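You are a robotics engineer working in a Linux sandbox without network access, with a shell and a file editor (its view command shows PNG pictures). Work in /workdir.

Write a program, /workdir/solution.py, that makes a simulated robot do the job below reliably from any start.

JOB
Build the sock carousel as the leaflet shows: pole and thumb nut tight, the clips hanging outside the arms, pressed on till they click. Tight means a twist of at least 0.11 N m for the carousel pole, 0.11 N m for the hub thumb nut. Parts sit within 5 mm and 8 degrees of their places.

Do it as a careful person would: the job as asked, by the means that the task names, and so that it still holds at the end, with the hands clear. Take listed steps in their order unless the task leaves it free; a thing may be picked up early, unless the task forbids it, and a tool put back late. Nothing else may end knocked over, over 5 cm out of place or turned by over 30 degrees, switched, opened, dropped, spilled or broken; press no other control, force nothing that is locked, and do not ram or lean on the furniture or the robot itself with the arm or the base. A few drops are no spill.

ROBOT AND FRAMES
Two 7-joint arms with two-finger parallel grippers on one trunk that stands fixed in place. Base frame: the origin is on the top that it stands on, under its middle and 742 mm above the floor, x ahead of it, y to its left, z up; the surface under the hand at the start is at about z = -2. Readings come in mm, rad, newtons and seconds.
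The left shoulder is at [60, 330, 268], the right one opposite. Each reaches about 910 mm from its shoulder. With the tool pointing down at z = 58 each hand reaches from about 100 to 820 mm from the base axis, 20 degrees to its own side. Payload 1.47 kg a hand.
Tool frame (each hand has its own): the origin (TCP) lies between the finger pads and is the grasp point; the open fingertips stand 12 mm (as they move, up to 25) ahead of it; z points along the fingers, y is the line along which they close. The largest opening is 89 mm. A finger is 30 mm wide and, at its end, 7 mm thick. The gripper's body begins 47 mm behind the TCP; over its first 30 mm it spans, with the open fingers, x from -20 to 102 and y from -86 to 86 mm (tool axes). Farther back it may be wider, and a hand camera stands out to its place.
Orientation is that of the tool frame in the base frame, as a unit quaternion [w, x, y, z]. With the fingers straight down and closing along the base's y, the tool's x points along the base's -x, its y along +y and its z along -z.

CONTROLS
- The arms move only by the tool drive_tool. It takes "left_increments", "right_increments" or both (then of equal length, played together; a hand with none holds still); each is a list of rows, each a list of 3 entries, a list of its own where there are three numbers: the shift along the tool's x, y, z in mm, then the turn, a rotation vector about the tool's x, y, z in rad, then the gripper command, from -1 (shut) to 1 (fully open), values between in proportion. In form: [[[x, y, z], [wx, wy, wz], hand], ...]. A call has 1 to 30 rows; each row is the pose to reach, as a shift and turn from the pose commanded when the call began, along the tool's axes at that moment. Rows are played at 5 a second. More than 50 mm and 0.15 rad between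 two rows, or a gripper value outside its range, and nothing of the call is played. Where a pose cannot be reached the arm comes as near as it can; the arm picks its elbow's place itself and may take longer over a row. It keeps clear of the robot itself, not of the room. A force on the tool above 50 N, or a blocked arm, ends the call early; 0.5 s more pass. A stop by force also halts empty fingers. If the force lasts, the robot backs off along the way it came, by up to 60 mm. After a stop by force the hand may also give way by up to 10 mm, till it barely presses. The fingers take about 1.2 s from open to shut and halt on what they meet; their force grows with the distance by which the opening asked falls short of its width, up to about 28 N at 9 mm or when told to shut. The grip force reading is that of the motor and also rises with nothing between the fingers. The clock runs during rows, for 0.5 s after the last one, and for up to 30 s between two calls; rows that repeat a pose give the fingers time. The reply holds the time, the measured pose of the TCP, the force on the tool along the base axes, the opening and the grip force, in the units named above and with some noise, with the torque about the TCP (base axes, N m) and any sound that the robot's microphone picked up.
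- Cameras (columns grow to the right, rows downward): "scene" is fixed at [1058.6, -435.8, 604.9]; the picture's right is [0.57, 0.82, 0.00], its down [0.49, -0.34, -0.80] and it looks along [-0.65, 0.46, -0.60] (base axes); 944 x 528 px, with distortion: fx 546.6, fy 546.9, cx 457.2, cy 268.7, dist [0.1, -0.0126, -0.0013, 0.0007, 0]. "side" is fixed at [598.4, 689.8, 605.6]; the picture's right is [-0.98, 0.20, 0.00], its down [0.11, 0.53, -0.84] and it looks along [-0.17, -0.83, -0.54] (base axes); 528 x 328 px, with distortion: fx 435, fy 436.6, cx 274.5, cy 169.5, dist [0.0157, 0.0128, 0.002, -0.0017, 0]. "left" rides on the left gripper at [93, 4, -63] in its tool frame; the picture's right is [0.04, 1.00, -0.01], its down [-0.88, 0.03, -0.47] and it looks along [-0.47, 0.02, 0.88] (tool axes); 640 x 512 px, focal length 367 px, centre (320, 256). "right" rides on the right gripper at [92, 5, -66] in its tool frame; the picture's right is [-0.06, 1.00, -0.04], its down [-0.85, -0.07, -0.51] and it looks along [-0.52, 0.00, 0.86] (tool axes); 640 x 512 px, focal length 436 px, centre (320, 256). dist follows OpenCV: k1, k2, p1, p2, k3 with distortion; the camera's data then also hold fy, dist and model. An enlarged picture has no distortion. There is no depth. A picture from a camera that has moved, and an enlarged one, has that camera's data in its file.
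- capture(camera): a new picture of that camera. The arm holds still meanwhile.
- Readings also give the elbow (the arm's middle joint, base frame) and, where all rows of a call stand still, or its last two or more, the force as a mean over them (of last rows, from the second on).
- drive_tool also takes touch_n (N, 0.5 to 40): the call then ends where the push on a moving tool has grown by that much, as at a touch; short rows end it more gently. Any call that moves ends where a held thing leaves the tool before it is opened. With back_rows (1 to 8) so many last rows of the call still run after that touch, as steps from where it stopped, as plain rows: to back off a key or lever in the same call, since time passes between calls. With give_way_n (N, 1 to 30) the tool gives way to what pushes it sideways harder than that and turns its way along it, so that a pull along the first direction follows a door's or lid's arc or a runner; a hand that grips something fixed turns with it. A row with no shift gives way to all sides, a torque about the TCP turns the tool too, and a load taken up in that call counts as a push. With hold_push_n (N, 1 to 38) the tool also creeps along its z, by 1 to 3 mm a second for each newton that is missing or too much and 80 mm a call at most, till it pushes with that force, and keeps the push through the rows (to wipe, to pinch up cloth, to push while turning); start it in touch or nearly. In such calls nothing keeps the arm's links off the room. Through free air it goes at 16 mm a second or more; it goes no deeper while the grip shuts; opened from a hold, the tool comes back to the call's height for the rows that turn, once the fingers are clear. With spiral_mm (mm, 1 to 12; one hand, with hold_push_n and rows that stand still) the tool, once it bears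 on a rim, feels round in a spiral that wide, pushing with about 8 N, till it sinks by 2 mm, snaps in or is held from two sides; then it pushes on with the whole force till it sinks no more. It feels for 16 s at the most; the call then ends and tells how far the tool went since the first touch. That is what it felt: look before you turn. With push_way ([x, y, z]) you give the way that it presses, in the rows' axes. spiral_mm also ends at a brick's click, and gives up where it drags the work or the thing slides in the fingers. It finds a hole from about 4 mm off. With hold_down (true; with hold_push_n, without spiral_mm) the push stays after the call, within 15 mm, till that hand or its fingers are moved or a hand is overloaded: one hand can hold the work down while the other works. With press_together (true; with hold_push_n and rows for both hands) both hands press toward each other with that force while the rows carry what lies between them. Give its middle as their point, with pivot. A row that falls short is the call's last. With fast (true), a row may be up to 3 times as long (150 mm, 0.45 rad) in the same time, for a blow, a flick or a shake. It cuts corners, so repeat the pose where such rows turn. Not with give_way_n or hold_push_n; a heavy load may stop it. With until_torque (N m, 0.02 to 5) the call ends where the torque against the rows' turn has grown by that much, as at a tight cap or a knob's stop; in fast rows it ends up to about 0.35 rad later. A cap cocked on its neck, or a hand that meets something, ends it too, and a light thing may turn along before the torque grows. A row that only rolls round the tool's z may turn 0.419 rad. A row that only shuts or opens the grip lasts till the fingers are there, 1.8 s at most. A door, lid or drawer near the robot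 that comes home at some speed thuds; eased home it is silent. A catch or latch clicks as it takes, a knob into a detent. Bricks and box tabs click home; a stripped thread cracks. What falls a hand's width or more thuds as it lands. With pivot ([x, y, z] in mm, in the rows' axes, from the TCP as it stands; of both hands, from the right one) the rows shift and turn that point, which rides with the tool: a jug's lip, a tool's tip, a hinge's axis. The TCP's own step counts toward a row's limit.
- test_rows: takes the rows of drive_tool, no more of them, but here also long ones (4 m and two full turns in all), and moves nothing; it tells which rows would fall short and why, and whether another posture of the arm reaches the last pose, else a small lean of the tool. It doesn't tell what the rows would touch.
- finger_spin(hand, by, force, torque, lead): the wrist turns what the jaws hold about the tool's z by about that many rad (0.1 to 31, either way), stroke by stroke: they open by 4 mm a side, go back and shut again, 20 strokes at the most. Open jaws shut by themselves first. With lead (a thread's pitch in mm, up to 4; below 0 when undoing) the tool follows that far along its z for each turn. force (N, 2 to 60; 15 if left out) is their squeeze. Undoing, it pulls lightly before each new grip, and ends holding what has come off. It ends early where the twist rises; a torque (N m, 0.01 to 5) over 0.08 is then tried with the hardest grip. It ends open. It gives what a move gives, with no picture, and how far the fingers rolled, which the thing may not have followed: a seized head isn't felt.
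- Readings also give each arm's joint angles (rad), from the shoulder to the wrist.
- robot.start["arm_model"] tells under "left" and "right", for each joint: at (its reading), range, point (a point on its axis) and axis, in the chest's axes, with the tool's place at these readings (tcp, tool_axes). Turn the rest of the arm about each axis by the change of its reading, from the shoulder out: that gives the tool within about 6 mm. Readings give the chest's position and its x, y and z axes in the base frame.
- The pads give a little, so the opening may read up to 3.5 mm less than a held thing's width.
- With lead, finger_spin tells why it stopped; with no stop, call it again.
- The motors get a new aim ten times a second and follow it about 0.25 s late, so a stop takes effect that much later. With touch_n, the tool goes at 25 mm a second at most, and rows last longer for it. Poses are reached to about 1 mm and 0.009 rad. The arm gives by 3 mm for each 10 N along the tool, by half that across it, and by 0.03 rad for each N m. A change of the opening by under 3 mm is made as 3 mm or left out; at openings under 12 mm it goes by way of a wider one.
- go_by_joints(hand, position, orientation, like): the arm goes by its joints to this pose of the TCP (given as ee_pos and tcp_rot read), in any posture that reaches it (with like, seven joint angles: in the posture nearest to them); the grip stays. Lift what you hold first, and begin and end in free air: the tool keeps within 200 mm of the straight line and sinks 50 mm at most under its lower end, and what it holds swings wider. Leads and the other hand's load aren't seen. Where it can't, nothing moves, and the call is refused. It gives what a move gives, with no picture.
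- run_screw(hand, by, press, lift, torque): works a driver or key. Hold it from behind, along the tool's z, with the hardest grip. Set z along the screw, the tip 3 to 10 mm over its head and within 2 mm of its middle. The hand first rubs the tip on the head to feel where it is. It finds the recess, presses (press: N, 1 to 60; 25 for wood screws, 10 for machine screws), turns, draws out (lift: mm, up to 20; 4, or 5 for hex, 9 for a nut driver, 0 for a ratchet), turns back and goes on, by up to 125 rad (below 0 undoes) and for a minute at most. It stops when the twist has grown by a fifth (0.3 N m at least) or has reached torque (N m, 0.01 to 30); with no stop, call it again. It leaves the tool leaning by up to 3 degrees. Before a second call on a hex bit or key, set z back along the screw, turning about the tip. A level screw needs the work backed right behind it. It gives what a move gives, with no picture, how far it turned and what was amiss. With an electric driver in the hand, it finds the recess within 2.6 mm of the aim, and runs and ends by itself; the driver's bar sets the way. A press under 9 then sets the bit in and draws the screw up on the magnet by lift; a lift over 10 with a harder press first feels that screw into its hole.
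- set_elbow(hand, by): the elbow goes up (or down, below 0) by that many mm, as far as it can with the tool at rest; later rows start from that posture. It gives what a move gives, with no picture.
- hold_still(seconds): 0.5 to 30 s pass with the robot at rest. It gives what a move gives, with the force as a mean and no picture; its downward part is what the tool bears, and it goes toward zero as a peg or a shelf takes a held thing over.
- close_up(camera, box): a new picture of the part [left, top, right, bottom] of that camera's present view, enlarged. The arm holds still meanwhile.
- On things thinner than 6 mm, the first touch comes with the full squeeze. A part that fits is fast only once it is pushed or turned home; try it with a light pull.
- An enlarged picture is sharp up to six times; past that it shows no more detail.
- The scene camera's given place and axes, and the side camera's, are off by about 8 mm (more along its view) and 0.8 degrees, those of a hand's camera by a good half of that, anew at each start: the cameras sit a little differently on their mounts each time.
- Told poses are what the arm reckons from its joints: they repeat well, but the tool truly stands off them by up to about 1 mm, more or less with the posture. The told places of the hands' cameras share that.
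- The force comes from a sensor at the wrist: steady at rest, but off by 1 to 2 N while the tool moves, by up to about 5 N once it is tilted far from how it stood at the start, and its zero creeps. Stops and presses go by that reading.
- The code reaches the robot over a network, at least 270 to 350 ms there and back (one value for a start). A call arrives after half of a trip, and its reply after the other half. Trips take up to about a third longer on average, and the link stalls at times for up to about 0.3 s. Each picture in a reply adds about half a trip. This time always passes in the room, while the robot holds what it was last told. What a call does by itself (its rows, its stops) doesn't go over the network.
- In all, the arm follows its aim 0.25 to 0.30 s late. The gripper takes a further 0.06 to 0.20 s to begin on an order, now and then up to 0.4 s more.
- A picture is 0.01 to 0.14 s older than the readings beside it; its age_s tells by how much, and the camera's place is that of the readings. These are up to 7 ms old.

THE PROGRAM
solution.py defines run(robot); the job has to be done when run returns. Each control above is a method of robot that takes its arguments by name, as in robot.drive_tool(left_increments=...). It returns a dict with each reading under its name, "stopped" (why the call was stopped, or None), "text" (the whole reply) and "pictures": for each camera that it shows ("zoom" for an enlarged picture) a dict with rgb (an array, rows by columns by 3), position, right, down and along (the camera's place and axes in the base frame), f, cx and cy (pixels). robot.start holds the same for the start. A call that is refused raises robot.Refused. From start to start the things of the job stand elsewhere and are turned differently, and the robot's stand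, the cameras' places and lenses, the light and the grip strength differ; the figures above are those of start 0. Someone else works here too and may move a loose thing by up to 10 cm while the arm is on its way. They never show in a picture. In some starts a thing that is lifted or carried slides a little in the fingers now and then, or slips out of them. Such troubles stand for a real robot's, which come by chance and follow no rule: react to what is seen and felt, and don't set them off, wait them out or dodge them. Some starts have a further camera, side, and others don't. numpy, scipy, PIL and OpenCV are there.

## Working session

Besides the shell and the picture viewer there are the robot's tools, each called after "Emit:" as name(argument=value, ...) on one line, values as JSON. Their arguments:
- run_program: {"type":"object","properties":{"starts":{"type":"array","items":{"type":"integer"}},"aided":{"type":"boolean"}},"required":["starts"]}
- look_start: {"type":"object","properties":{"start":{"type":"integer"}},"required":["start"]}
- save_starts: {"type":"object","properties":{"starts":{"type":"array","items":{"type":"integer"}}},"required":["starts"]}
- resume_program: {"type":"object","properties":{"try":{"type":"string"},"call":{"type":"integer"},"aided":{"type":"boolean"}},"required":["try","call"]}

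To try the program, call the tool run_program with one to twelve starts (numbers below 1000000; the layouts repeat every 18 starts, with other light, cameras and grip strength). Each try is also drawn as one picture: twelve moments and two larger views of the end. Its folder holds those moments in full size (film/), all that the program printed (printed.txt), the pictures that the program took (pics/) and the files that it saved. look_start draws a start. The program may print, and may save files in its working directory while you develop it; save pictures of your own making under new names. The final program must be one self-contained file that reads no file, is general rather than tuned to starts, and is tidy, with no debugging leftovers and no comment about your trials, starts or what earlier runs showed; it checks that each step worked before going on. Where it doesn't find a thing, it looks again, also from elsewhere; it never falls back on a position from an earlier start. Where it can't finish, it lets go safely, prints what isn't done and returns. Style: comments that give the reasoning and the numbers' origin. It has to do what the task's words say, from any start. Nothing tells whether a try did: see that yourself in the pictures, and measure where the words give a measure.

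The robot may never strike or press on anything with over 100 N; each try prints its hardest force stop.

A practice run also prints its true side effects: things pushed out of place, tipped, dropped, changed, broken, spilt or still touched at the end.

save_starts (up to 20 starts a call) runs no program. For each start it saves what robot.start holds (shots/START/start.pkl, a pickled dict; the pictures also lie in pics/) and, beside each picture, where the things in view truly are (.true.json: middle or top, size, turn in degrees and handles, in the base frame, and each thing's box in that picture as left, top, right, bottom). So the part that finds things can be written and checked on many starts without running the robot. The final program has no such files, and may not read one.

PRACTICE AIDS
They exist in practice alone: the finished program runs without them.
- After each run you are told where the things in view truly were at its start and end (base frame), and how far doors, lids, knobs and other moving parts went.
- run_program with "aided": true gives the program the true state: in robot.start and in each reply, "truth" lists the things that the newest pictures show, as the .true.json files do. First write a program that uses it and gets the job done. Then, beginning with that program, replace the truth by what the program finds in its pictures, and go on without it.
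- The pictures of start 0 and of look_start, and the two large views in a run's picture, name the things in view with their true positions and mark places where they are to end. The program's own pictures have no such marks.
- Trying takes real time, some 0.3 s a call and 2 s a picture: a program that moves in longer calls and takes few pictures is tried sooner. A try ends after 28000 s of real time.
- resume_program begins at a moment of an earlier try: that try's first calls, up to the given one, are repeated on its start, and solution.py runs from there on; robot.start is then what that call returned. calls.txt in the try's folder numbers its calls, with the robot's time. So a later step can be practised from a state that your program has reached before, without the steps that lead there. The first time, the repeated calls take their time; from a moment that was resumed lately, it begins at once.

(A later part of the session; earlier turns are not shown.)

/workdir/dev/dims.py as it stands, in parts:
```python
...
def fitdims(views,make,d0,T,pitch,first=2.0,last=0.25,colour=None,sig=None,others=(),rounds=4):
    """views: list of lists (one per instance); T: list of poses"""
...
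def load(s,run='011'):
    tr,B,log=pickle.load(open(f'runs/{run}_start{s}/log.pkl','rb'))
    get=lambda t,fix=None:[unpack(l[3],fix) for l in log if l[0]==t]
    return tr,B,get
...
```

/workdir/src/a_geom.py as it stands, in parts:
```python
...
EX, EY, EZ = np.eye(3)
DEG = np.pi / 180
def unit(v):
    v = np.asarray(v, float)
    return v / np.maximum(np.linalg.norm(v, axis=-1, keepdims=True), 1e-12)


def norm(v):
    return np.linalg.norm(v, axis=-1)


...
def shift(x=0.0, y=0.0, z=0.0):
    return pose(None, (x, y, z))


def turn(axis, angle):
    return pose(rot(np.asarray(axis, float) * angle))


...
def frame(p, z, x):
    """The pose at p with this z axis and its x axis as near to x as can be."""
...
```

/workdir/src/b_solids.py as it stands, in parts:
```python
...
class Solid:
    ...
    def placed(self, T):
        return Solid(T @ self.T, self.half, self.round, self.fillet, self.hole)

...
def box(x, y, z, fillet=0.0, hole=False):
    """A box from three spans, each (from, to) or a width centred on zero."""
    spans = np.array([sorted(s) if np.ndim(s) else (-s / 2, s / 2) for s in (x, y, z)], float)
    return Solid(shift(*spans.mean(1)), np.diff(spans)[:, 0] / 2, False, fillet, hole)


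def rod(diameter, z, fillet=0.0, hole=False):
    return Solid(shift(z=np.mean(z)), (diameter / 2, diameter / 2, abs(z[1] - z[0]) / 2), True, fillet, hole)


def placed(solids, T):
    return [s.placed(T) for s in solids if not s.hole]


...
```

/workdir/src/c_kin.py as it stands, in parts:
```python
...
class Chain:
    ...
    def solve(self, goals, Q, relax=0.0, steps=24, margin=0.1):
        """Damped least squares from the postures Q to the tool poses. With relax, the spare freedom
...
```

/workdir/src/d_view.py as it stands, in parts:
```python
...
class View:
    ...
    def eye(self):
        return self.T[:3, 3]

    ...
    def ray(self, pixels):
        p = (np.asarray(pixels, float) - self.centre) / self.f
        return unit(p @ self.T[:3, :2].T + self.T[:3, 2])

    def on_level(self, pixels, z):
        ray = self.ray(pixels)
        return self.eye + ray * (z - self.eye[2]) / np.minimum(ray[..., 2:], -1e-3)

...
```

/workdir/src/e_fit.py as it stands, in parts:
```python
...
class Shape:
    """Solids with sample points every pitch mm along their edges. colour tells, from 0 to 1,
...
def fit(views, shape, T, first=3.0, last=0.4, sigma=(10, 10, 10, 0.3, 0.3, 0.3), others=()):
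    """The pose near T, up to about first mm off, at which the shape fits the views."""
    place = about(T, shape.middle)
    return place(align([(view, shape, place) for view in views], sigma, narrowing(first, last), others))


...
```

View /workdir/dev/m1.png

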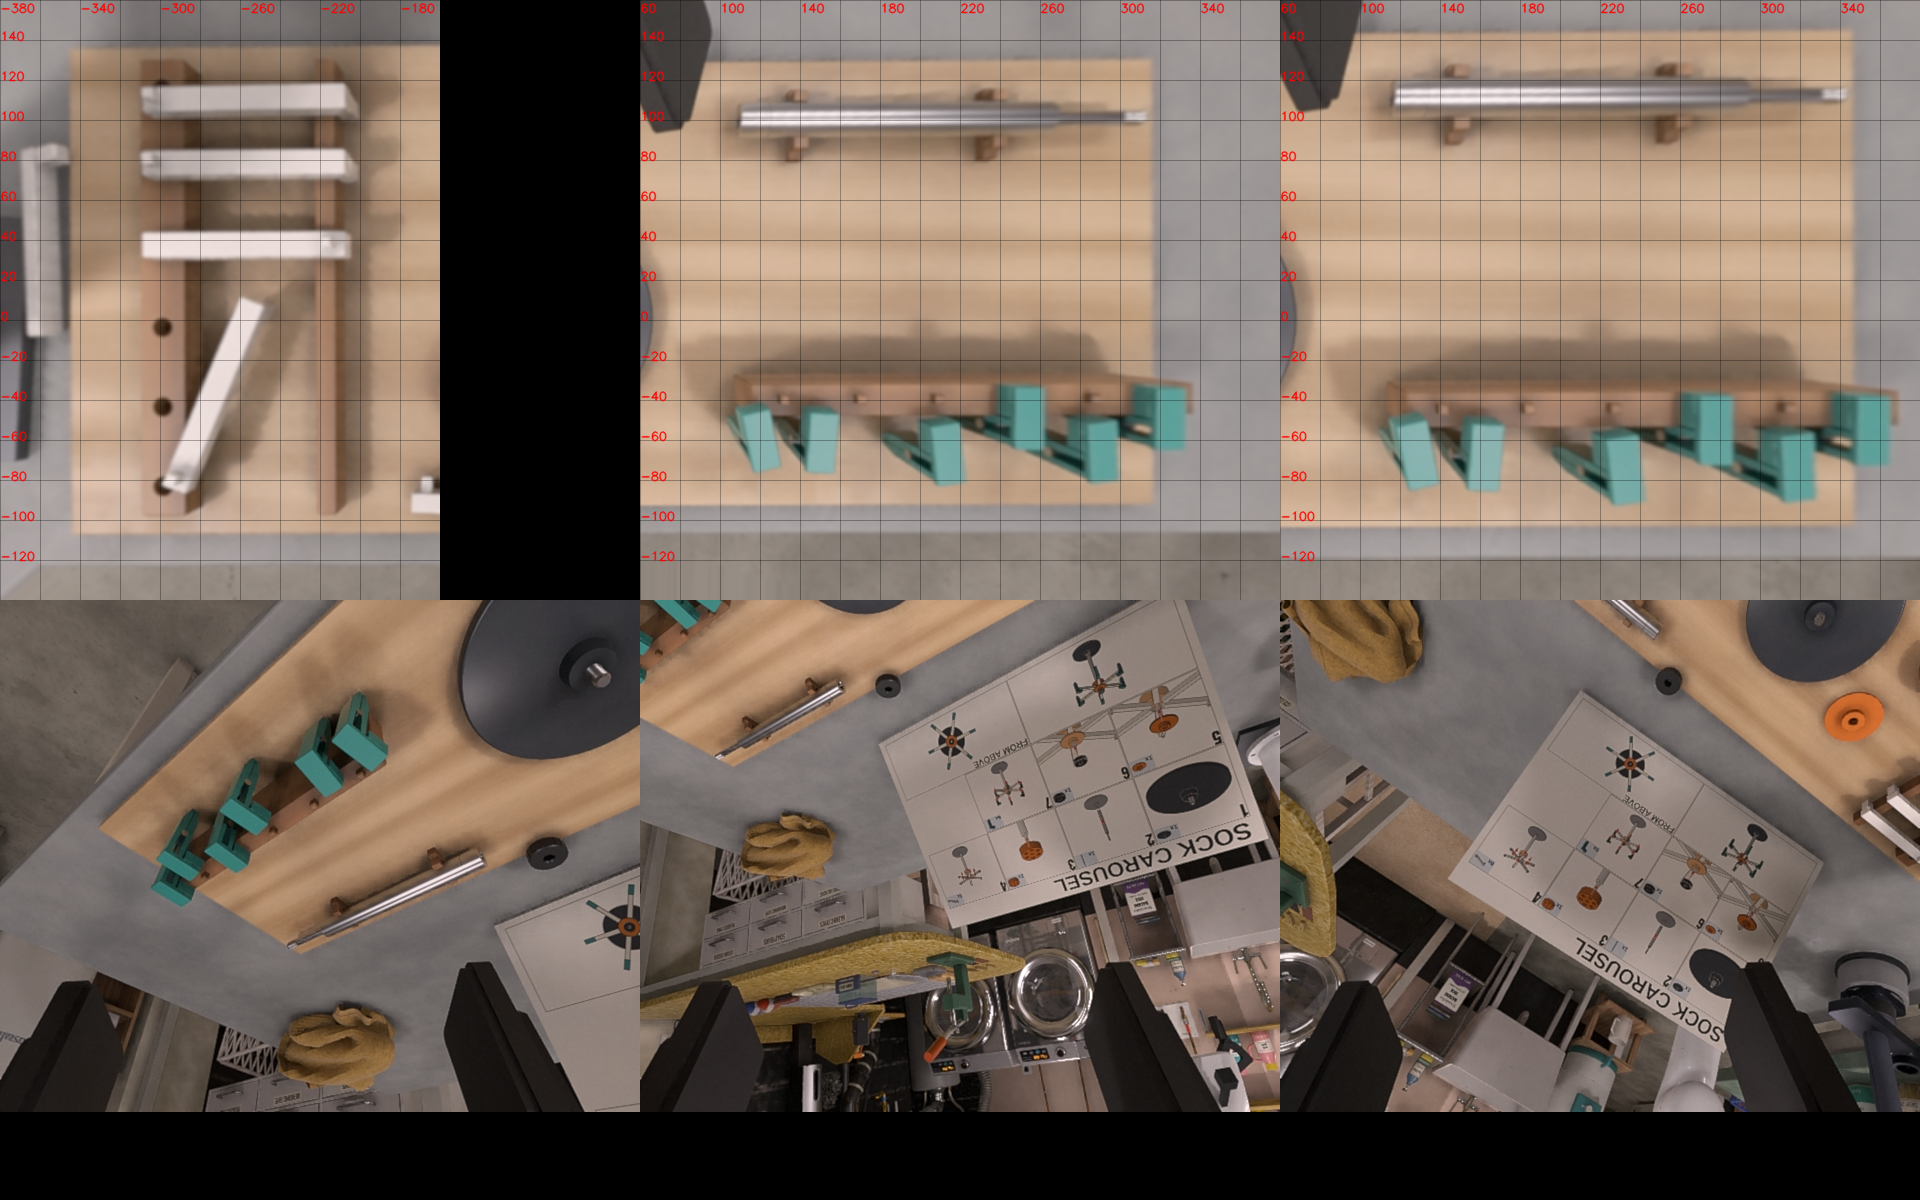

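```bash
cd /workdir && cat > /tmp/t.py <<'E'
import sys; sys.path.insert(0,'/workdir/dev')
from dims import *
def boardm(x0,x1,y0,y1,t,a0,a1,b0,b1,ry0,ry1,rh,c0,c1,cy0,cy1,ch,p0,p1,py,ph,pH):
    S=[box((x0,x1),(y0,y1),(-t,0),1),box((a0,a1),(ry0,ry1),(0,rh),.5),box((b0,b1),(ry0,ry1),(0,rh),1),box((c0,c1),(cy0,cy1),(0,ch),1)]
    for p in (p0,p1): S+=[box((p-4,p+4),(py-20,py+20),(0,ph),.7)]+[box((p-4,p+4),(py+k*9.5,py+k*15.5),(ph-1,pH),.7) for k in (-1,1)]
    return S
def basem(D,h,d,H,sd,sh,td,d2,h2,f): return [rod(D,(0,h),f),rod(d,(H-.01,H)),rod(sd,(H-1,sh-1)),rod(td,(sh-.01,sh)),rod(d2,(h2-.01,h2)),rod(d-.3,(h2-5,H-3),hole=False)]
def leafm(w,L,a): return [box(w,(0,L),(-1.5,0)).placed(turn(EX,a*DEG))]
def tri(vs,px):
    A=sum(np.eye(3)-np.outer(v.ray(p),v.ray(p)) for v,p in zip(vs,px)); b=sum((np.eye(3)-np.outer(v.ray(p),v.ray(p)))@v.eye for v,p in zip(vs,px)); return np.linalg.solve(A,b)
for s,yaw in ((3,3),(16,6)):
    tr,B,get=load(s); fix,sc,Tb=pickle.load(open(f'dev/base{s}.pkl','rb')); _,_,Th=pickle.load(open(f'dev/cal{s}.pkl','rb'))
    B=shift(*Tb[:2,3],Th[2,3])@turn(EZ,yaw*DEG)@np.diag([sc]*3+[1])
    d=dict(D=136,h=10,d=24,H=26,sd=8,sh=40,td=6,d2=28,h2=14,f=1.5)
    V=get('base',fix)+get('stud',fix)
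    d,(T,),sh=fitdims([V],basem,d,[B],1.5,2,sig={k:2 for k in d}); print(T[:3,3],Th[2,3]); B[:2,3]=T[:2,3]
    d=dict(x0=-352,x1=360,y0=-110,y1=148,t=10,a0=-310,a1=-288,b0=-222,b1=-212,ry0=-96,ry1=131,rh=19,c0=107,c1=336,cy0=-48,cy1=-32,ch=46,p0=148,p1=256,py=112,ph=8,pH=18)
    V=get('board',fix)+get('pole',fix)+get('clip',fix)+get('arm1',fix)+get('arm0',fix)+get('nut',fix)
    B2=fit(V[:7],Shape(boardm(**d),8),B,4,1,sigma=[.01,.01,.01,1e-5,1e-5,.05])
    fm=lambda **k: boardm(**k)+[rod(136,(0,10),1.5)]
    d,(T,),sh=fitdims([V],fm,d,[B2],6,2.5,.6,sig={k:2 for k in d},rounds=1); print(T[:3,3]-B[:3,3])
    V=get('leaf',fix)
    if s==3:
        P=[tri(V,np.array(p,float)) for p in ([(238,144),(301,90)],[(309,327),(169,277)])]; P.append(V[1].on_level([542,263],P[0][2])); print(P,norm(P[0]-P[1]),norm(P[0]-P[2]),np.arcsin(unit(P[1]-P[0])[2])/DEG)
        dl=dict(w=norm(P[0]-P[2]),L=norm(P[0]-P[1]),a=np.arcsin(unit(P[1]-P[0])[2])/DEG)
    else:
        P=[V[0].on_level(np.array(p)*4/3,B[2,3]-9) for p in ((163,28),(163,28),(377,110))]; print(norm(P[0]-P[2]))
    T=frame((P[0]+P[2])/2,EZ,P[0]-P[2])
    d,(T,),sh=fitdims([V+get('board',fix)],leafm,dl,[T],8,8,1,sig=dict(w=20,L=20,a=3)); print(T[:3,3],T[:3,2],B[2,3])
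E
python3 /tmp/t.py
```

```text
D=136.00 h=10.74 d=24.06 H=25.79 sd=7.97 sh=39.90 td=6.05 d2=27.95 h2=15.80 f=2.26 | med res 0.048 [np.float64(0.87)]
[ 523.43 -299.49    1.58] 1.5586107543024925
x0=-351.98? x1=360.07? y0=-110.43 y1=149.66 t=7.72? a0=-311.73 a1=-289.67 b0=-223.39 b1=-213.59 ry0=-96.18? ry1=132.75? rh=18.20 c0=106.63? c1=336.27? cy0=-48.96 cy1=-33.06 ch=46.44 p0=148.72 p1=256.51? py=111.13 ph=7.80? pH=18.15? | med res 0.436 [np.float64(0.52)]
[ 0.52  0.18 -1.08]
[array([668.32, -50.76,  -5.59]), array([651.98,  89.96, 255.6 ]), array([251.17, -93.45,  -5.59])] 297.1274239345109 419.32471632646724 61.524471733674815
w=422.55? L=302.27? a=61.52? | med res 0.259 [np.float64(0.9)]
[459.17 -72.73  -6.61] [-0.    0.02  1.  ] 1.5586107543024925
D=136.09 h=10.78 d=24.09 H=25.85 sd=8.01 sh=39.94 td=5.99 d2=27.93 h2=15.87 f=2.45 | med res 0.059 [np.float64(0.88)]
[ 528.3  -252.8     5.87] 5.863892860263473
x0=-351.88? x1=360.04? y0=-110.56 y1=149.54 t=8.17? a0=-311.75 a1=-289.79 b0=-223.69 b1=-213.64 ry0=-95.62 ry1=134.20 rh=18.33 c0=107.01? c1=335.59? cy0=-48.29 cy1=-32.45 ch=46.60 p0=148.63 p1=256.49? py=111.00 ph=7.97? pH=19.63? | med res 0.424 [np.float64(0.54)]
[ 0.51 -0.12 -1.11]
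422.27729496695423
w=423.33? L=303.12? a=61.52? | med res 0.243 [np.float64(0.91)]
[596.26 -63.11  -2.43] [0.   0.02 1.  ] 5.863892860263473
```

```bash
cd /workdir && ls && cat mk.sh && wc -l src/* exp/* dev/*.py
```

```text
__pycache__
dev
exp
mk.sh
pics
runs
shots
solution.py
src
start0
#!/bin/sh
# usage: mk.sh SECONDS files...   (practice build with a wall-clock watchdog)
S=$1; shift
cat "$@" > /workdir/solution.py
cat >> /workdir/solution.py <<EOT


_run = run
def run(robot):
    import threading, os, sys, _thread, time, faulthandler
    def dog():
        time.sleep($S); print('WATCHDOG', flush=True); _thread.interrupt_main()
        time.sleep(60); os._exit(1)
    threading.Thread(target=dog, daemon=True).start()
    try:
        _run(robot)
    except KeyboardInterrupt:
        import traceback; traceback.print_exc(file=sys.stdout)
EOT
python3 -m py_compile /workdir/solution.py
   95 src/a_geom.py
  100 src/b_solids.py
  137 src/c_kin.py
   70 src/d_view.py
  174 src/e_fit.py
  247 src/h_hand.py
   43 exp/base0.py
   11 exp/base1.py
    4 exp/base2.py
   32 exp/e1.py
   29 exp/e2.py
   17 exp/e3.py
   32 exp/e4.py
   62 dev/dims.py
   44 dev/dims2.py
   27 dev/lib.py
   12 dev/montage.py
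   23 dev/ov_arm.py
   17 dev/truths.py
 1176 total
```

```bash
cd /workdir && cat src/a_geom.py src/b_solids.py src/c_kin.py
```

```text
import itertools

import cv2
import numpy as np
from scipy import ndimage
from scipy.optimize import least_squares
from scipy.spatial.transform import Rotation

# --------------------------------------------------------------------------
# Geometry. Poses are 4 x 4 matrices in the base frame; mm and rad throughout.
# --------------------------------------------------------------------------

EX, EY, EZ = np.eye(3)
DEG = np.pi / 180


def unit(v):
    v = np.asarray(v, float)
    return v / np.maximum(np.linalg.norm(v, axis=-1, keepdims=True), 1e-12)


def norm(v):
    return np.linalg.norm(v, axis=-1)


def rot(vec):
    return cv2.Rodrigues(np.asarray(vec, float))[0]


def rotvec(R):
    return Rotation.from_matrix(R).as_rotvec()


def pose(R=None, p=(0, 0, 0)):
    T = np.eye(4)
    if R is not None:
        T[:3, :3] = R
    T[:3, 3] = p
    return T


def shift(x=0.0, y=0.0, z=0.0):
    return pose(None, (x, y, z))


def turn(axis, angle):
    return pose(rot(np.asarray(axis, float) * angle))


def inv(T):
    return pose(T[:3, :3].T, -T[:3, :3].T @ T[:3, 3])


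def apply(T, points):
    return np.asarray(points, float) @ T[:3, :3].T + T[:3, 3]


def frame(p, z, x):
    """The pose at p with this z axis and its x axis as near to x as can be."""
    z = unit(z)
    y = np.cross(z, x)
    if norm(y) < 1e-6:
        y = np.cross(z, np.roll(x, 1) + 0.1)
    y = unit(y)
    return pose(np.column_stack([np.cross(y, z), y, z]), p)


def heading(angle, elevation=0.0):
    return np.array([np.cos(angle) * np.cos(elevation),
                     np.sin(angle) * np.cos(elevation), np.sin(elevation)])


def azimuth(v):
    return np.arctan2(v[1], v[0])


def wrap(angle, period=2 * np.pi):
    return (angle + period / 2) % period - period / 2


def apart(A, B):
    """Distance and angle between two poses."""
    return norm(A[:3, 3] - B[:3, 3]), norm(rotvec(A[:3, :3].T @ B[:3, :3]))


def between(A, B, t):
    w = rotvec(A[:3, :3].T @ B[:3, :3])
    return pose(A[:3, :3] @ rot(w * t), A[:3, 3] + t * (B[:3, 3] - A[:3, 3]))


def nudged(T, step):
    """T after a small shift (step[:3]) and turn (step[3:6]) in its own axes."""
    return T @ pose(rot(step[3:6]), step[:3])


# --------------------------------------------------------------------------
# Solids: boxes and cylinders stand for every part, fixture and gripper, both
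# for keeping clear of them and for matching their edges in the pictures.
# --------------------------------------------------------------------------

class Solid:
    """A box, or a cylinder round its z axis, with rounded edges. A hole has no bulk: only its rims are seen."""

    def __init__(self, T, half, round_=False, fillet=0.0, hole=False):
        self.T, self.half = T, np.asarray(half, float)
        self.round, self.fillet, self.hole = round_, fillet, hole
        reach = np.abs(T[:3, :3]) @ self.half
        self.low, self.high = T[:3, 3] - reach, T[:3, 3] + reach

    def placed(self, T):
        return Solid(T @ self.T, self.half, self.round, self.fillet, self.hole)

    def scaled(self, s):
        return Solid(pose(self.T[:3, :3], self.T[:3, 3] * s), self.half * s, self.round, self.fillet * s, self.hole)

    def distance(self, points):
        """Signed distance of points from the surface."""
        p = np.abs((points - self.T[:3, 3]) @ self.T[:3, :3])
        if self.round:
            d = np.stack([np.hypot(p[..., 0], p[..., 1]), p[..., 2]], -1) - self.half[1:]
        else:
            d = p - self.half
        return norm(np.maximum(d, 0)) + np.minimum(d.max(-1), 0)

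    def hides(self, points, eye, grow=0.0):
        """Which of the lines of sight from the points to the eye pass through the solid."""
        R, half = self.T[:3, :3], np.maximum(self.half + grow, 0.01)
        start, way = (points - self.T[:3, 3]) @ R, (eye - points) @ R
        way = np.where(np.abs(way) < 1e-9, 1e-9, way)
        a, b = (-half - start) / way, (half - start) / way
        enter, leave = np.minimum(a, b).max(1), np.maximum(a, b).min(1)
        if self.round:
            qa = (way[:, :2] ** 2).sum(1)
            qb = (way[:, :2] * start[:, :2]).sum(1)
            root = np.sqrt(np.maximum(qb ** 2 - qa * ((start[:, :2] ** 2).sum(1) - half[0] ** 2), 0))
            enter, leave = np.maximum(enter, (-qb - root) / qa), np.minimum(leave, (-qb + root) / qa)
        return np.maximum(enter, 0) < np.minimum(leave, 1)

    def balls(self, largest, spacing=1.5):
        """Balls (x, y, z, radius) that line the surface from inside."""
        r = min(largest, self.half.min())
        core = self.half - r
        ticks = [np.linspace(-c, c, int(np.ceil(2 * c / (spacing * r) - 1e-6)) + 1) for c in core]
        p = np.stack(np.meshgrid(*ticks, indexing="ij"), -1).reshape(-1, 3)
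        p = p[(np.abs(p) > core - 1e-6).any(1)]
        if self.round:
            p[:, :2] *= (np.abs(p[:, :2]).max(1) / np.maximum(norm(p[:, :2]), 1e-9))[:, None]
        return np.column_stack([apply(self.T, p), np.full(len(p), r)])


def box(x, y, z, fillet=0.0, hole=False):
    """A box from three spans, each (from, to) or a width centred on zero."""
    spans = np.array([sorted(s) if np.ndim(s) else (-s / 2, s / 2) for s in (x, y, z)], float)
    return Solid(shift(*spans.mean(1)), np.diff(spans)[:, 0] / 2, False, fillet, hole)


def rod(diameter, z, fillet=0.0, hole=False):
    return Solid(shift(z=np.mean(z)), (diameter / 2, diameter / 2, abs(z[1] - z[0]) / 2), True, fillet, hole)


def placed(solids, T):
    return [s.placed(T) for s in solids if not s.hole]


def carried(balls, poses):
    """The balls (n, 4) at each of the poses (m, 4, 4), as (m, n, 4)."""
    poses = np.asarray(poses)
    out = np.empty((len(poses), len(balls), 4))
    out[..., :3] = balls[:, :3] @ poses[:, :3, :3].transpose(0, 2, 1) + poses[:, None, :3, 3]
    out[..., 3] = balls[:, 3]
    return out


def room(balls, solids, enough=20.0):
    """For each set of balls in (m, n, 4): its least distance from the solids, capped at enough."""
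    least = np.full(len(balls), float(enough))
    if balls.size == 0:
        return least
    centre, radius = balls[..., :3], balls[..., 3]
    low = (centre - radius[..., None]).min(1) - enough
    high = (centre + radius[..., None]).max(1) + enough
    for s in solids:
        near = np.flatnonzero(((low < s.high) & (high > s.low)).all(1))
        if len(near):
            least[near] = np.minimum(least[near], (s.distance(centre[near]) - radius[near]).min(1))
    return least


def room_between(a, b):
    """Least distance between the balls a (m, n, 4) and b (m or 1, k, 4), for each of the m."""
    pa, pb = a[..., :3], b[..., :3]
    square = (pa ** 2).sum(-1)[:, :, None] + (pb ** 2).sum(-1)[:, None] - 2 * pa @ pb.transpose(0, 2, 1)
    return (np.sqrt(np.maximum(square, 0)) - a[:, :, None, 3] - b[:, None, :, 3]).min((1, 2))


# --------------------------------------------------------------------------
# The robot's own shape and kinematics.
# --------------------------------------------------------------------------

FULL_GAP = 89.0

# Balls round the links of an arm that stands straight up (all joints zero),
# from its shoulder: (joints before it, x, y, z, radius), sized from pictures.
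LINK_BALLS = np.array([
    (0, 0, 0, -265, 66), (0, 0, 0, -215, 50), (0, 0, 0, -170, 50), (0, 0, 0, -125, 50),
    (1, 0, 0, -70, 54), (1, 0, 20, 0, 52), (1, 0, -45, 0, 54),
    (2, 0, -40, 65, 52), (2, 0, -15, 125, 54),
    (3, 0, 0, 185, 49), (3, 25, -15, 240, 54), (3, 52, -45, 293, 52), (4, 52, 25, 293, 48),
    (4, 15, 20, 350, 50), (4, -25, 5, 405, 50),
    (5, -25, 0, 460, 44), (5, -25, 0, 515, 44), (5, -25, 35, 575, 40), (5, -25, 45, 635, 42),
    (6, -30, -15, 635, 44), (6, -101, 0, 610, 44), (6, -101, 0, 665, 44), (7, -101, 0, 720, 43)], float)


def tip_reach(gap):
    """How far the fingertips stand ahead of the TCP. The fingers swing on 55 mm
    links: 12 mm when open, and the full 25 mm at an opening of 18 mm."""
    return np.sqrt(55.0 ** 2 - (gap / 2 - 9.0) ** 2) - 29.9


def finger_solids(gap):
    tip, y = tip_reach(gap), gap / 2
    solids = []
    for side in (-1, 1):
        solids += [box(31, (side * y, side * (y + 7)), (tip - 40, tip), 1.5),
                   box(15, (side * (y + 6), side * (y + 12)), (tip - 40, tip - 8)),
                   box(31, (side * (y + 1), side * (y + 22)), (tip - 56, tip - 38)),
                   box(31, (side * (y + 10), side * (y + 36)), (tip - 72, tip - 46)),
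                   box(16, (side * 20, side * (54 + 0.36 * gap)), (-92, tip - 60))]
    return solids


def palm_solids(camera):
    """The gripper's body and, round the given place of its lens, the camera with its bracket."""
    return [box(52, 100, (-80, -47)), box(72, 98, (-135, -75)), box((-55, -30), 33, (-119, -80)),
            box(28, 28, (-28, 2)).placed(camera), box((10, 68), 12, (-28, -14)).placed(camera @ turn(EZ, np.pi / 2))]


class Chain:
    """One arm's kinematics, from the joint axes that the robot tells at the start."""

    def __init__(self, model, chest):
        self.lo, self.hi = np.array(model["range"]).T
        self.point, self.axis = apply(chest, model["point"]), unit(np.array(model["axis"]) @ chest[:3, :3].T)
        x, _, z = np.array(model["tool_axes"])
        self.tool = chest @ frame(model["tcp"], z, x)
        # Refer everything to the posture with all joints at zero.
        G = self.links(-np.array([model["at"]]))[0]
        self.point = np.array([apply(G[i], self.point[i]) for i in range(7)])
        self.axis = np.array([G[i, :3, :3] @ self.axis[i] for i in range(7)])
        self.tool = G[7] @ self.tool
        self.shoulder = self.point[0]

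    def links(self, Q):
        """For postures (m, 7): how the stand and each of the seven links are displaced, (m, 8, 4, 4)."""
        K = np.cross(np.eye(3)[None], self.axis[:, None])
        R = np.eye(3) + np.sin(Q)[..., None, None] * K + (1 - np.cos(Q))[..., None, None] * (K @ K)
        G = np.tile(np.eye(4), (len(Q), 8, 1, 1))
        G[:, 1:, :3, :3] = R
        G[:, 1:, :3, 3] = self.point - (R @ self.point[..., None])[..., 0]
        for i in range(2, 8):
            G[:, i] = G[:, i - 1] @ G[:, i]
        return G

    def tcp(self, Q):
        return self.links(np.atleast_2d(Q))[:, 7] @ self.tool

    def balls(self, Q):
        G = self.links(np.atleast_2d(Q))[:, LINK_BALLS[:, 0].astype(int)]
        out = np.empty(G.shape[:2] + (4,))
        out[..., :3] = (G[..., :3, :3] @ (LINK_BALLS[:, 1:4] + self.shoulder)[..., None])[..., 0] + G[..., :3, 3]
        out[..., 3] = LINK_BALLS[:, 4]
        return out

    def solve(self, goals, Q, relax=0.0, steps=24, margin=0.1):
        """Damped least squares from the postures Q to the tool poses. With relax, the spare freedom
        draws the elbow up. Returns the postures and which of them reach, off the joints' stops."""
        Q = np.array(Q, float)
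        for step in range(steps):
            G = self.links(Q)
            T = G[:, 7] @ self.tool
            # A length of 300 mm counts like one radian.
            error = np.hstack([(goals[..., :3, 3] - T[:, :3, 3]) / 300,
                               rotvec(goals[..., :3, :3] @ T[:, :3, :3].transpose(0, 2, 1))])
            if step == steps - 1 or (not relax and np.abs(error).max() < 2e-4):
                break
            axes = (G[:, :7, :3, :3] @ self.axis[..., None])[..., 0]
            points = (G[:, :7, :3, :3] @ self.point[..., None])[..., 0] + G[:, :7, :3, 3]
            Jt = np.concatenate([np.cross(axes, T[:, None, :3, 3] - points) / 300, axes], 2)
            J = Jt.transpose(0, 2, 1)
            wish = np.zeros_like(Q)
            if relax and step < steps - 6:
                wish = relax * (np.clip(Q, self.lo + 0.45, self.hi - 0.45) - Q) * 3
                wish[:, 2] -= relax * Q[:, 2]
            rest = error[..., None] - J @ wish[..., None]
            move = wish + (Jt @ np.linalg.solve(J @ Jt + 4e-4 * np.eye(6), rest))[..., 0]
            Q += move / np.maximum(np.abs(move).max(1, keepdims=True) / 0.6, 1)
            if relax:
                Q[:, ::2] = wrap(Q[:, ::2])
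            Q[:, 1::2] = np.clip(Q[:, 1::2], self.lo[1::2], self.hi[1::2])
            # The elbow is straight at 0.4 rad; stay on the bent side of that.
            Q[:, 3] = np.maximum(Q[:, 3], 0.62)
        inside = ((Q > self.lo + margin) & (Q < self.hi - margin)).all(1)
        return Q, inside & (np.abs(error).max(1) < 2e-3)

    def postures(self, goals):
        """For each of the tool poses: the postures that reach it, the most comfortable first."""
        goals = np.asarray(goals)
        seeds = np.array([(0, 0, 0, 1.7, 0, 1.3, 0), (0, 0, 0, 1.7, 1.5, 1.3, 0), (0, 0, 0, 1.7, -1.5, 1.3, 0),
                          (0, 0, 0, 1.7, 0, -0.8, 0), (0.9, 0, -0.9, 1.9, 0, 1.3, 0), (-0.9, 0, 0.9, 1.9, 0, 1.3, 0)])
        wrist = goals[:, :3, 3] - 247 * goals[:, :3, 2] - self.shoulder
        Q = np.tile(seeds, (len(goals), 1, 1))
        Q[..., 0] += (np.arctan2(wrist[:, 1], wrist[:, 0]) * self.axis[0, 2])[:, None]
        Q, goal = Q.reshape(-1, 7), np.repeat(goals, len(seeds), 0)
        roll = self.tcp(Q)[:, :3, :3].transpose(0, 2, 1) @ goal[:, :3, :3]
        Q[:, 6] = np.arctan2(roll[:, 1, 0] - roll[:, 0, 1], roll[:, 0, 0] + roll[:, 1, 1]) * self.axis[6, 2]
        Q, good = self.solve(goal, Q, relax=0.15)
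        found = []
        for some, ok in zip(Q.reshape(len(goals), -1, 7), good.reshape(len(goals), -1)):
            distinct = []
            for q in sorted(some[ok], key=self.strain):
                if all(np.abs(q - other).max() > 0.25 for other in distinct):
                    distinct.append(q)
            found.append(distinct)
        return found

    def strain(self, q):
        """How poor a posture is: near a stop, elbow swung out, elbow or wrist nearly straight."""
        near_stop = np.maximum(0.5 - np.minimum(q - self.lo, self.hi - q), 0)
        return (8 * (near_stop ** 2).sum() + 0.3 * q[2] ** 2 + 0.05 * q[4] ** 2
                + 4 * max(1.0 - q[3], 0) ** 2 + 4 * max(0.45 - abs(q[5]), 0) ** 2)
```

```bash
cd /workdir && cat src/d_view.py src/e_fit.py
```

```text
# --------------------------------------------------------------------------
# Pictures.
# --------------------------------------------------------------------------

class View:
    """A picture, freed of distortion, with its camera. fix corrects the camera's given place."""

    def __init__(self, picture, camera, fix=None, blockers=()):
        self.camera, self.blockers = camera, list(blockers)
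        self.f, self.centre = picture["f"], np.array([picture["cx"], picture["cy"]])
        self.rgb = np.ascontiguousarray(picture["rgb"], np.uint8)
        if picture.get("dist") is not None:
            K = np.array([[self.f, 0, self.centre[0]], [0, self.f, self.centre[1]], [0, 0, 1]])
            lens = K.copy()
            lens[1, 1] = picture.get("fy", self.f)
            self.rgb = cv2.undistort(self.rgb, lens, np.asarray(picture["dist"], float), None, K)
        self.size = np.array(self.rgb.shape[1::-1])
        self.told = frame(picture["position"], picture["along"], picture["right"])
        self.T = self.told if fix is None else self.told @ fix
        self.levels = {}

    @property
    def eye(self):
        return self.T[:3, 3]

    def project(self, points):
        p = (np.asarray(points, float) - self.eye) @ self.T[:3, :3]
        return p[..., :2] / np.maximum(p[..., 2:], 1.0) * self.f + self.centre

    def px_per_mm(self, point):
        return self.f / max((point - self.eye) @ self.T[:3, 2], 20.0)

    def ray(self, pixels):
        p = (np.asarray(pixels, float) - self.centre) / self.f
        return unit(p @ self.T[:3, :2].T + self.T[:3, 2])

    def on_level(self, pixels, z):
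        ray = self.ray(pixels)
        return self.eye + ray * (z - self.eye[2]) / np.minimum(ray[..., 2:], -1e-3)

    def contains(self, pixels, border=0):
        return ((pixels >= border) & (pixels < self.size - 1 - border)).all(-1)

    def shows(self, points, others=(), border=0):
        """Which points lie in the picture with no gripper or other solid in front."""
        points = np.atleast_2d(points)
        return self.contains(self.project(points), border) & ~hidden(points, self.eye, [*self.blockers, *others], 0.8)

    def sample(self, pixels, level=0):
        """Colours at the pixels (n, m, 2), from the picture halved that many times."""
        if level not in self.levels:
            image = self.rgb
            for _ in range(level):
                image = cv2.pyrDown(image)
            self.levels[level] = cv2.GaussianBlur(image.astype(np.uint16) * 256, (0, 0), 0.8)
        where = (pixels / 2 ** level).astype(np.float32)
        colours = cv2.remap(self.levels[level], where, None, cv2.INTER_LINEAR, borderMode=cv2.BORDER_REPLICATE)
        return colours.astype(np.float32) / 256


def hidden(points, eye, solids, grow=0.0):
    out = np.zeros(len(points), bool)
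    if len(points):
        low, high = np.minimum(points.min(0), eye), np.maximum(points.max(0), eye)
        for s in solids:
            if not s.hole and (s.low < high).all() and (s.high > low).all():
                out |= s.hides(points, eye, grow)
    return out


# --------------------------------------------------------------------------
# Matching the edges of a shape to the edges in pictures.
# --------------------------------------------------------------------------

class Shape:
    """Solids with sample points every pitch mm along their edges. colour tells, from 0 to 1,
    how well pixel colours suit the thing."""

    def __init__(self, solids, pitch, colour=None):
        self.solids, self.colour = solids, colour
        self.bulk = [s for s in solids if not s.hole]
        rows = [row for k, s in enumerate(solids) for row in self.edge_samples(k, s, pitch)]
        self.core, self.along, self.face_a, self.face_b, self.radius, self.flank, self.owner = (
            np.array(column) for column in zip(*rows))
        self.rim = np.array([solids[k].hole for k in self.owner])
        low, high = np.min([s.low for s in self.bulk], 0), np.max([s.high for s in self.bulk], 0)
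        self.middle, self.size = (low + high) / 2, norm(high - low)

    @staticmethod
    def edge_samples(owner, s, pitch):
        """Rows: the centre of the rounding, the edge's direction, the normals of its two faces,
        the rounding's radius, which flank of a cylinder it is (0 for a true edge), and its solid."""
        def spread(length, least):
            n = max(least, int(round(length / pitch)))
            return (np.arange(n) + 0.5) / n * 2 - 1

        core, inward, rows = s.half - s.fillet, -1 if s.hole else 1, []
        if s.round:
            for angle, end in itertools.product(np.pi * spread(2 * np.pi * s.half[0], 16), (-1, 1)):
                out = heading(angle)
                rows.append((out * core[0] + EZ * end * core[2], np.cross(EZ, out), EZ * end, out * inward, s.fillet, 0))
            for t, flank in itertools.product(spread(2 * core[2], 3), () if s.hole else (-1, 1)):
                rows.append((EZ * t * core[2], EZ, EX, EY, s.half[0], flank))
        else:
            E = np.eye(3)
            for i, j, k in ((0, 2, 1), (1, 2, 0)) if s.hole else ((0, 2, 1), (1, 2, 0), (2, 0, 1)):
                for t, a, b in itertools.product(spread(2 * core[i], 4), (-1, 1), (-1, 1)):
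                    rows.append(((E[i] * t * 0.95 + E[j] * a + E[k] * b) * core, E[i], E[j] * a, E[k] * b * inward,
                                 s.fillet, 0))
        R = s.T[:3, :3]
        return [(apply(s.T, c), R @ t, R @ a, R @ b, r, flank, owner) for c, t, a, b, r, flank in rows]

    def contour(self, eye):
        """Where each sample shows as an edge from the eye, the way out of the solid there,
        whether it faces the eye, and whether it is a silhouette and not a crease."""
        sight = unit(eye - self.core)
        a, b = (self.face_a * sight).sum(1) > 0, (self.face_b * sight).sum(1) > 0
        side, corner = unit(np.cross(self.along, sight)), (self.face_a + self.face_b) * np.sqrt(0.5)
        side *= np.where(self.flank != 0, self.flank, np.sign((side * corner).sum(1)))[:, None]
        silhouette = (a != b) | (self.flank != 0)
        facing = np.where(self.rim, (self.face_a * sight).sum(1) > 0.15, a | b | silhouette)
        return self.core + self.radius[:, None] * np.where(silhouette[:, None], side, corner), side, facing, silhouette

    def visible(self, view, T, others=()):
        """Indices of the samples that show in the view, and which of them border on the background."""
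        eye = np.linalg.solve(T[:3, :3], view.eye - T[:3, 3])
        points, side, facing, silhouette = self.contour(eye)
        index = np.flatnonzero(facing)
        for k, s in enumerate(self.solids):
            if not s.hole:
                index = index[~s.hides(points[index], eye, -0.1 - 0.3 * s.fillet) | (self.owner[index] == k)]
        if len(index):
            index = index[view.shows(apply(T, points[index]), others, 3)]
        beside = points[index] + 0.8 * side[index]
        behind = beside + unit(beside - eye) * self.size
        return index, silhouette[index] & ~self.rim[index] & ~hidden(behind, eye, self.bulk)


class Edges:
    """The picture's edges that lie within reach (mm) of a shape's edges, with the shape at T."""

    def __init__(self, view, shape, T, reach, visible):
        self.index, self.outer = visible
        points, side, _, _ = shape.contour(np.linalg.solve(T[:3, :3], view.eye - T[:3, 3]))
        self.points = points[self.index]
        self.pixels = view.project(apply(T, self.points))
        along = unit(view.project(apply(T, self.points + 0.1 * shape.along[self.index])) - self.pixels)
        outward = view.project(apply(T, self.points + 0.1 * side[self.index])) - self.pixels
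        self.normal = along[:, ::-1] * (1, -1)
        self.normal *= np.where((self.normal * outward).sum(1) < 0, -1, 1)[:, None]
        self.scale = view.px_per_mm(apply(T, self.points.mean(0)))
        self.reach = max(reach * self.scale, 1.2)
        level = int(max(0, np.ceil(np.log2(self.reach / 7))))
        count = int(self.reach * 1.5 / 2 ** level) + 4
        across = np.arange(-count, count + 1) * 2.0 ** level
        line = self.pixels[:, None] + across[:, None] * self.normal[:, None]
        left, mid, right = (view.sample(line + t * 2 ** level * along[:, None], level) for t in (-1.5, 0, 1.5))
        colour = (left + mid + right) / 3
        # Contrast is taken relative to the brightness, so that edges in shadow count too.
        light = colour[:, 1:-1].mean(-1) + 60
        step = norm(colour[:, 2:] - colour[:, :-2]) / light
        slant = norm(right - left)[:, 1:-1] / (1.5 * light)
        before, peak, after = step[:, :-2], step[:, 1:-1], step[:, 2:]
        worth = np.sqrt(np.maximum(peak - 1.2 * slant[:, 1:-1] - 0.012, 0)) * ((peak >= before) & (peak > after))
        sharp = worth.copy()
        if shape.colour is not None:
            suits = shape.colour(colour[self.outer])
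            worth[self.outer] *= (0.15 + suits[:, :-4]) * (1.4 - suits[:, 4:])
        at = across[2:-2] + 2 ** level * 0.5 * (before - after) / np.minimum(before - 2 * peak + after, -1e-6)
        worth *= np.exp(-np.minimum((at / self.reach) ** 2, 20))
        best = np.arange(len(worth)), worth.argmax(1)
        self.found = worth[best] > 1e-3
        self.offset = np.where(self.found, at[best], 0)
        self.strength = np.minimum(sharp[best] / 0.25, 1) * self.found

    def weights(self):
        return self.strength * np.where(self.outer, 1.0, 0.5) / (1 + (self.offset / (0.45 * self.reach)) ** 2) ** 2


def align(terms, sigma, reaches, others=(), slack=None):
    """Finds the parameters x, about zero within sigma, that lay the shapes' edges on the pictures'.
    A term is (view, shape, place), where place(x) is the shape's pose as that view sees it.
    Each of the reaches (mm) is one round, from coarse to fine. slack maps views to how far (mm)
    their cameras may stand off their told places; those cameras are moved to where they fit."""
    slack = slack or {}
    n, loose = len(sigma), list(slack)
    sigma = np.concatenate([sigma, np.repeat([slack[view] for view in loose], 3)])
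    x, steps, visible = np.zeros(len(sigma)), np.diag(sigma[:n] * 1e-3), {}
    for count, reach in enumerate(reaches):
        H, g = np.diag(sigma ** -2.0), -x / sigma ** 2
        for k, (view, shape, place) in enumerate(terms):
            T = place(x[:n])
            if count % 3 == 0:
                visible[k] = shape.visible(view, T, others[k] if isinstance(others, dict) else others)
            if len(visible[k][0]) < 4:
                continue
            edges = Edges(view, shape, T, reach, visible[k])
            moved, used = [place(x[:n] + step) for step in steps], list(range(n))
            if view in slack:
                moved += [shift(*-axis * slack[view] * 1e-3) @ T for axis in np.eye(3)]
                used += [n + 3 * loose.index(view) + i for i in range(3)]
            moved = np.array(moved)
            pixels = view.project(edges.points @ moved[:, :3, :3].transpose(0, 2, 1) + moved[:, None, :3, 3])
            J = ((pixels - edges.pixels) * edges.normal).sum(-1) / (sigma[used, None] * 1e-3)
            weighted = J * edges.weights() / edges.reach ** 2
            H[np.ix_(used, used)] += weighted @ J.T
            g[used] += weighted @ edges.offset
        change = np.linalg.solve(H, g)
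        x += change
        for view, move in zip(loose, change[n:].reshape(-1, 3)):
            view.T = shift(*move) @ view.T
    return x[:n]


def about(T, pivot):
    """The function that moves the pose T by six parameters, turning it round its point pivot."""
    there, back = T @ shift(*pivot), shift(*-np.asarray(pivot, float))
    return lambda x: nudged(there, x) @ back


def narrowing(first, last):
    rounds = max(2, int(np.ceil(np.log(first / last) / np.log(1.45))) + 1)
    return [first, *np.geomspace(first, last, rounds)]


def fit(views, shape, T, first=3.0, last=0.4, sigma=(10, 10, 10, 0.3, 0.3, 0.3), others=()):
    """The pose near T, up to about first mm off, at which the shape fits the views."""
    place = about(T, shape.middle)
    return place(align([(view, shape, place) for view in views], sigma, narrowing(first, last), others))


def support(views, shape, T, within=0.5, others=()):
    """The share of the shape's visible edges that the pictures bear out, from 0 to 1."""
    met, total = 0.0, 8.0
    for view in views:
        visible = shape.visible(view, T, others)
        if len(visible[0]) >= 4:
            edges = Edges(view, shape, T, within, visible)
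            weight = np.where(edges.outer | shape.rim[edges.index], 1.0, 0.4)
            met += (weight * edges.strength * (np.abs(edges.offset) < edges.reach)).sum()
            total += weight.sum()
    return met / total
```

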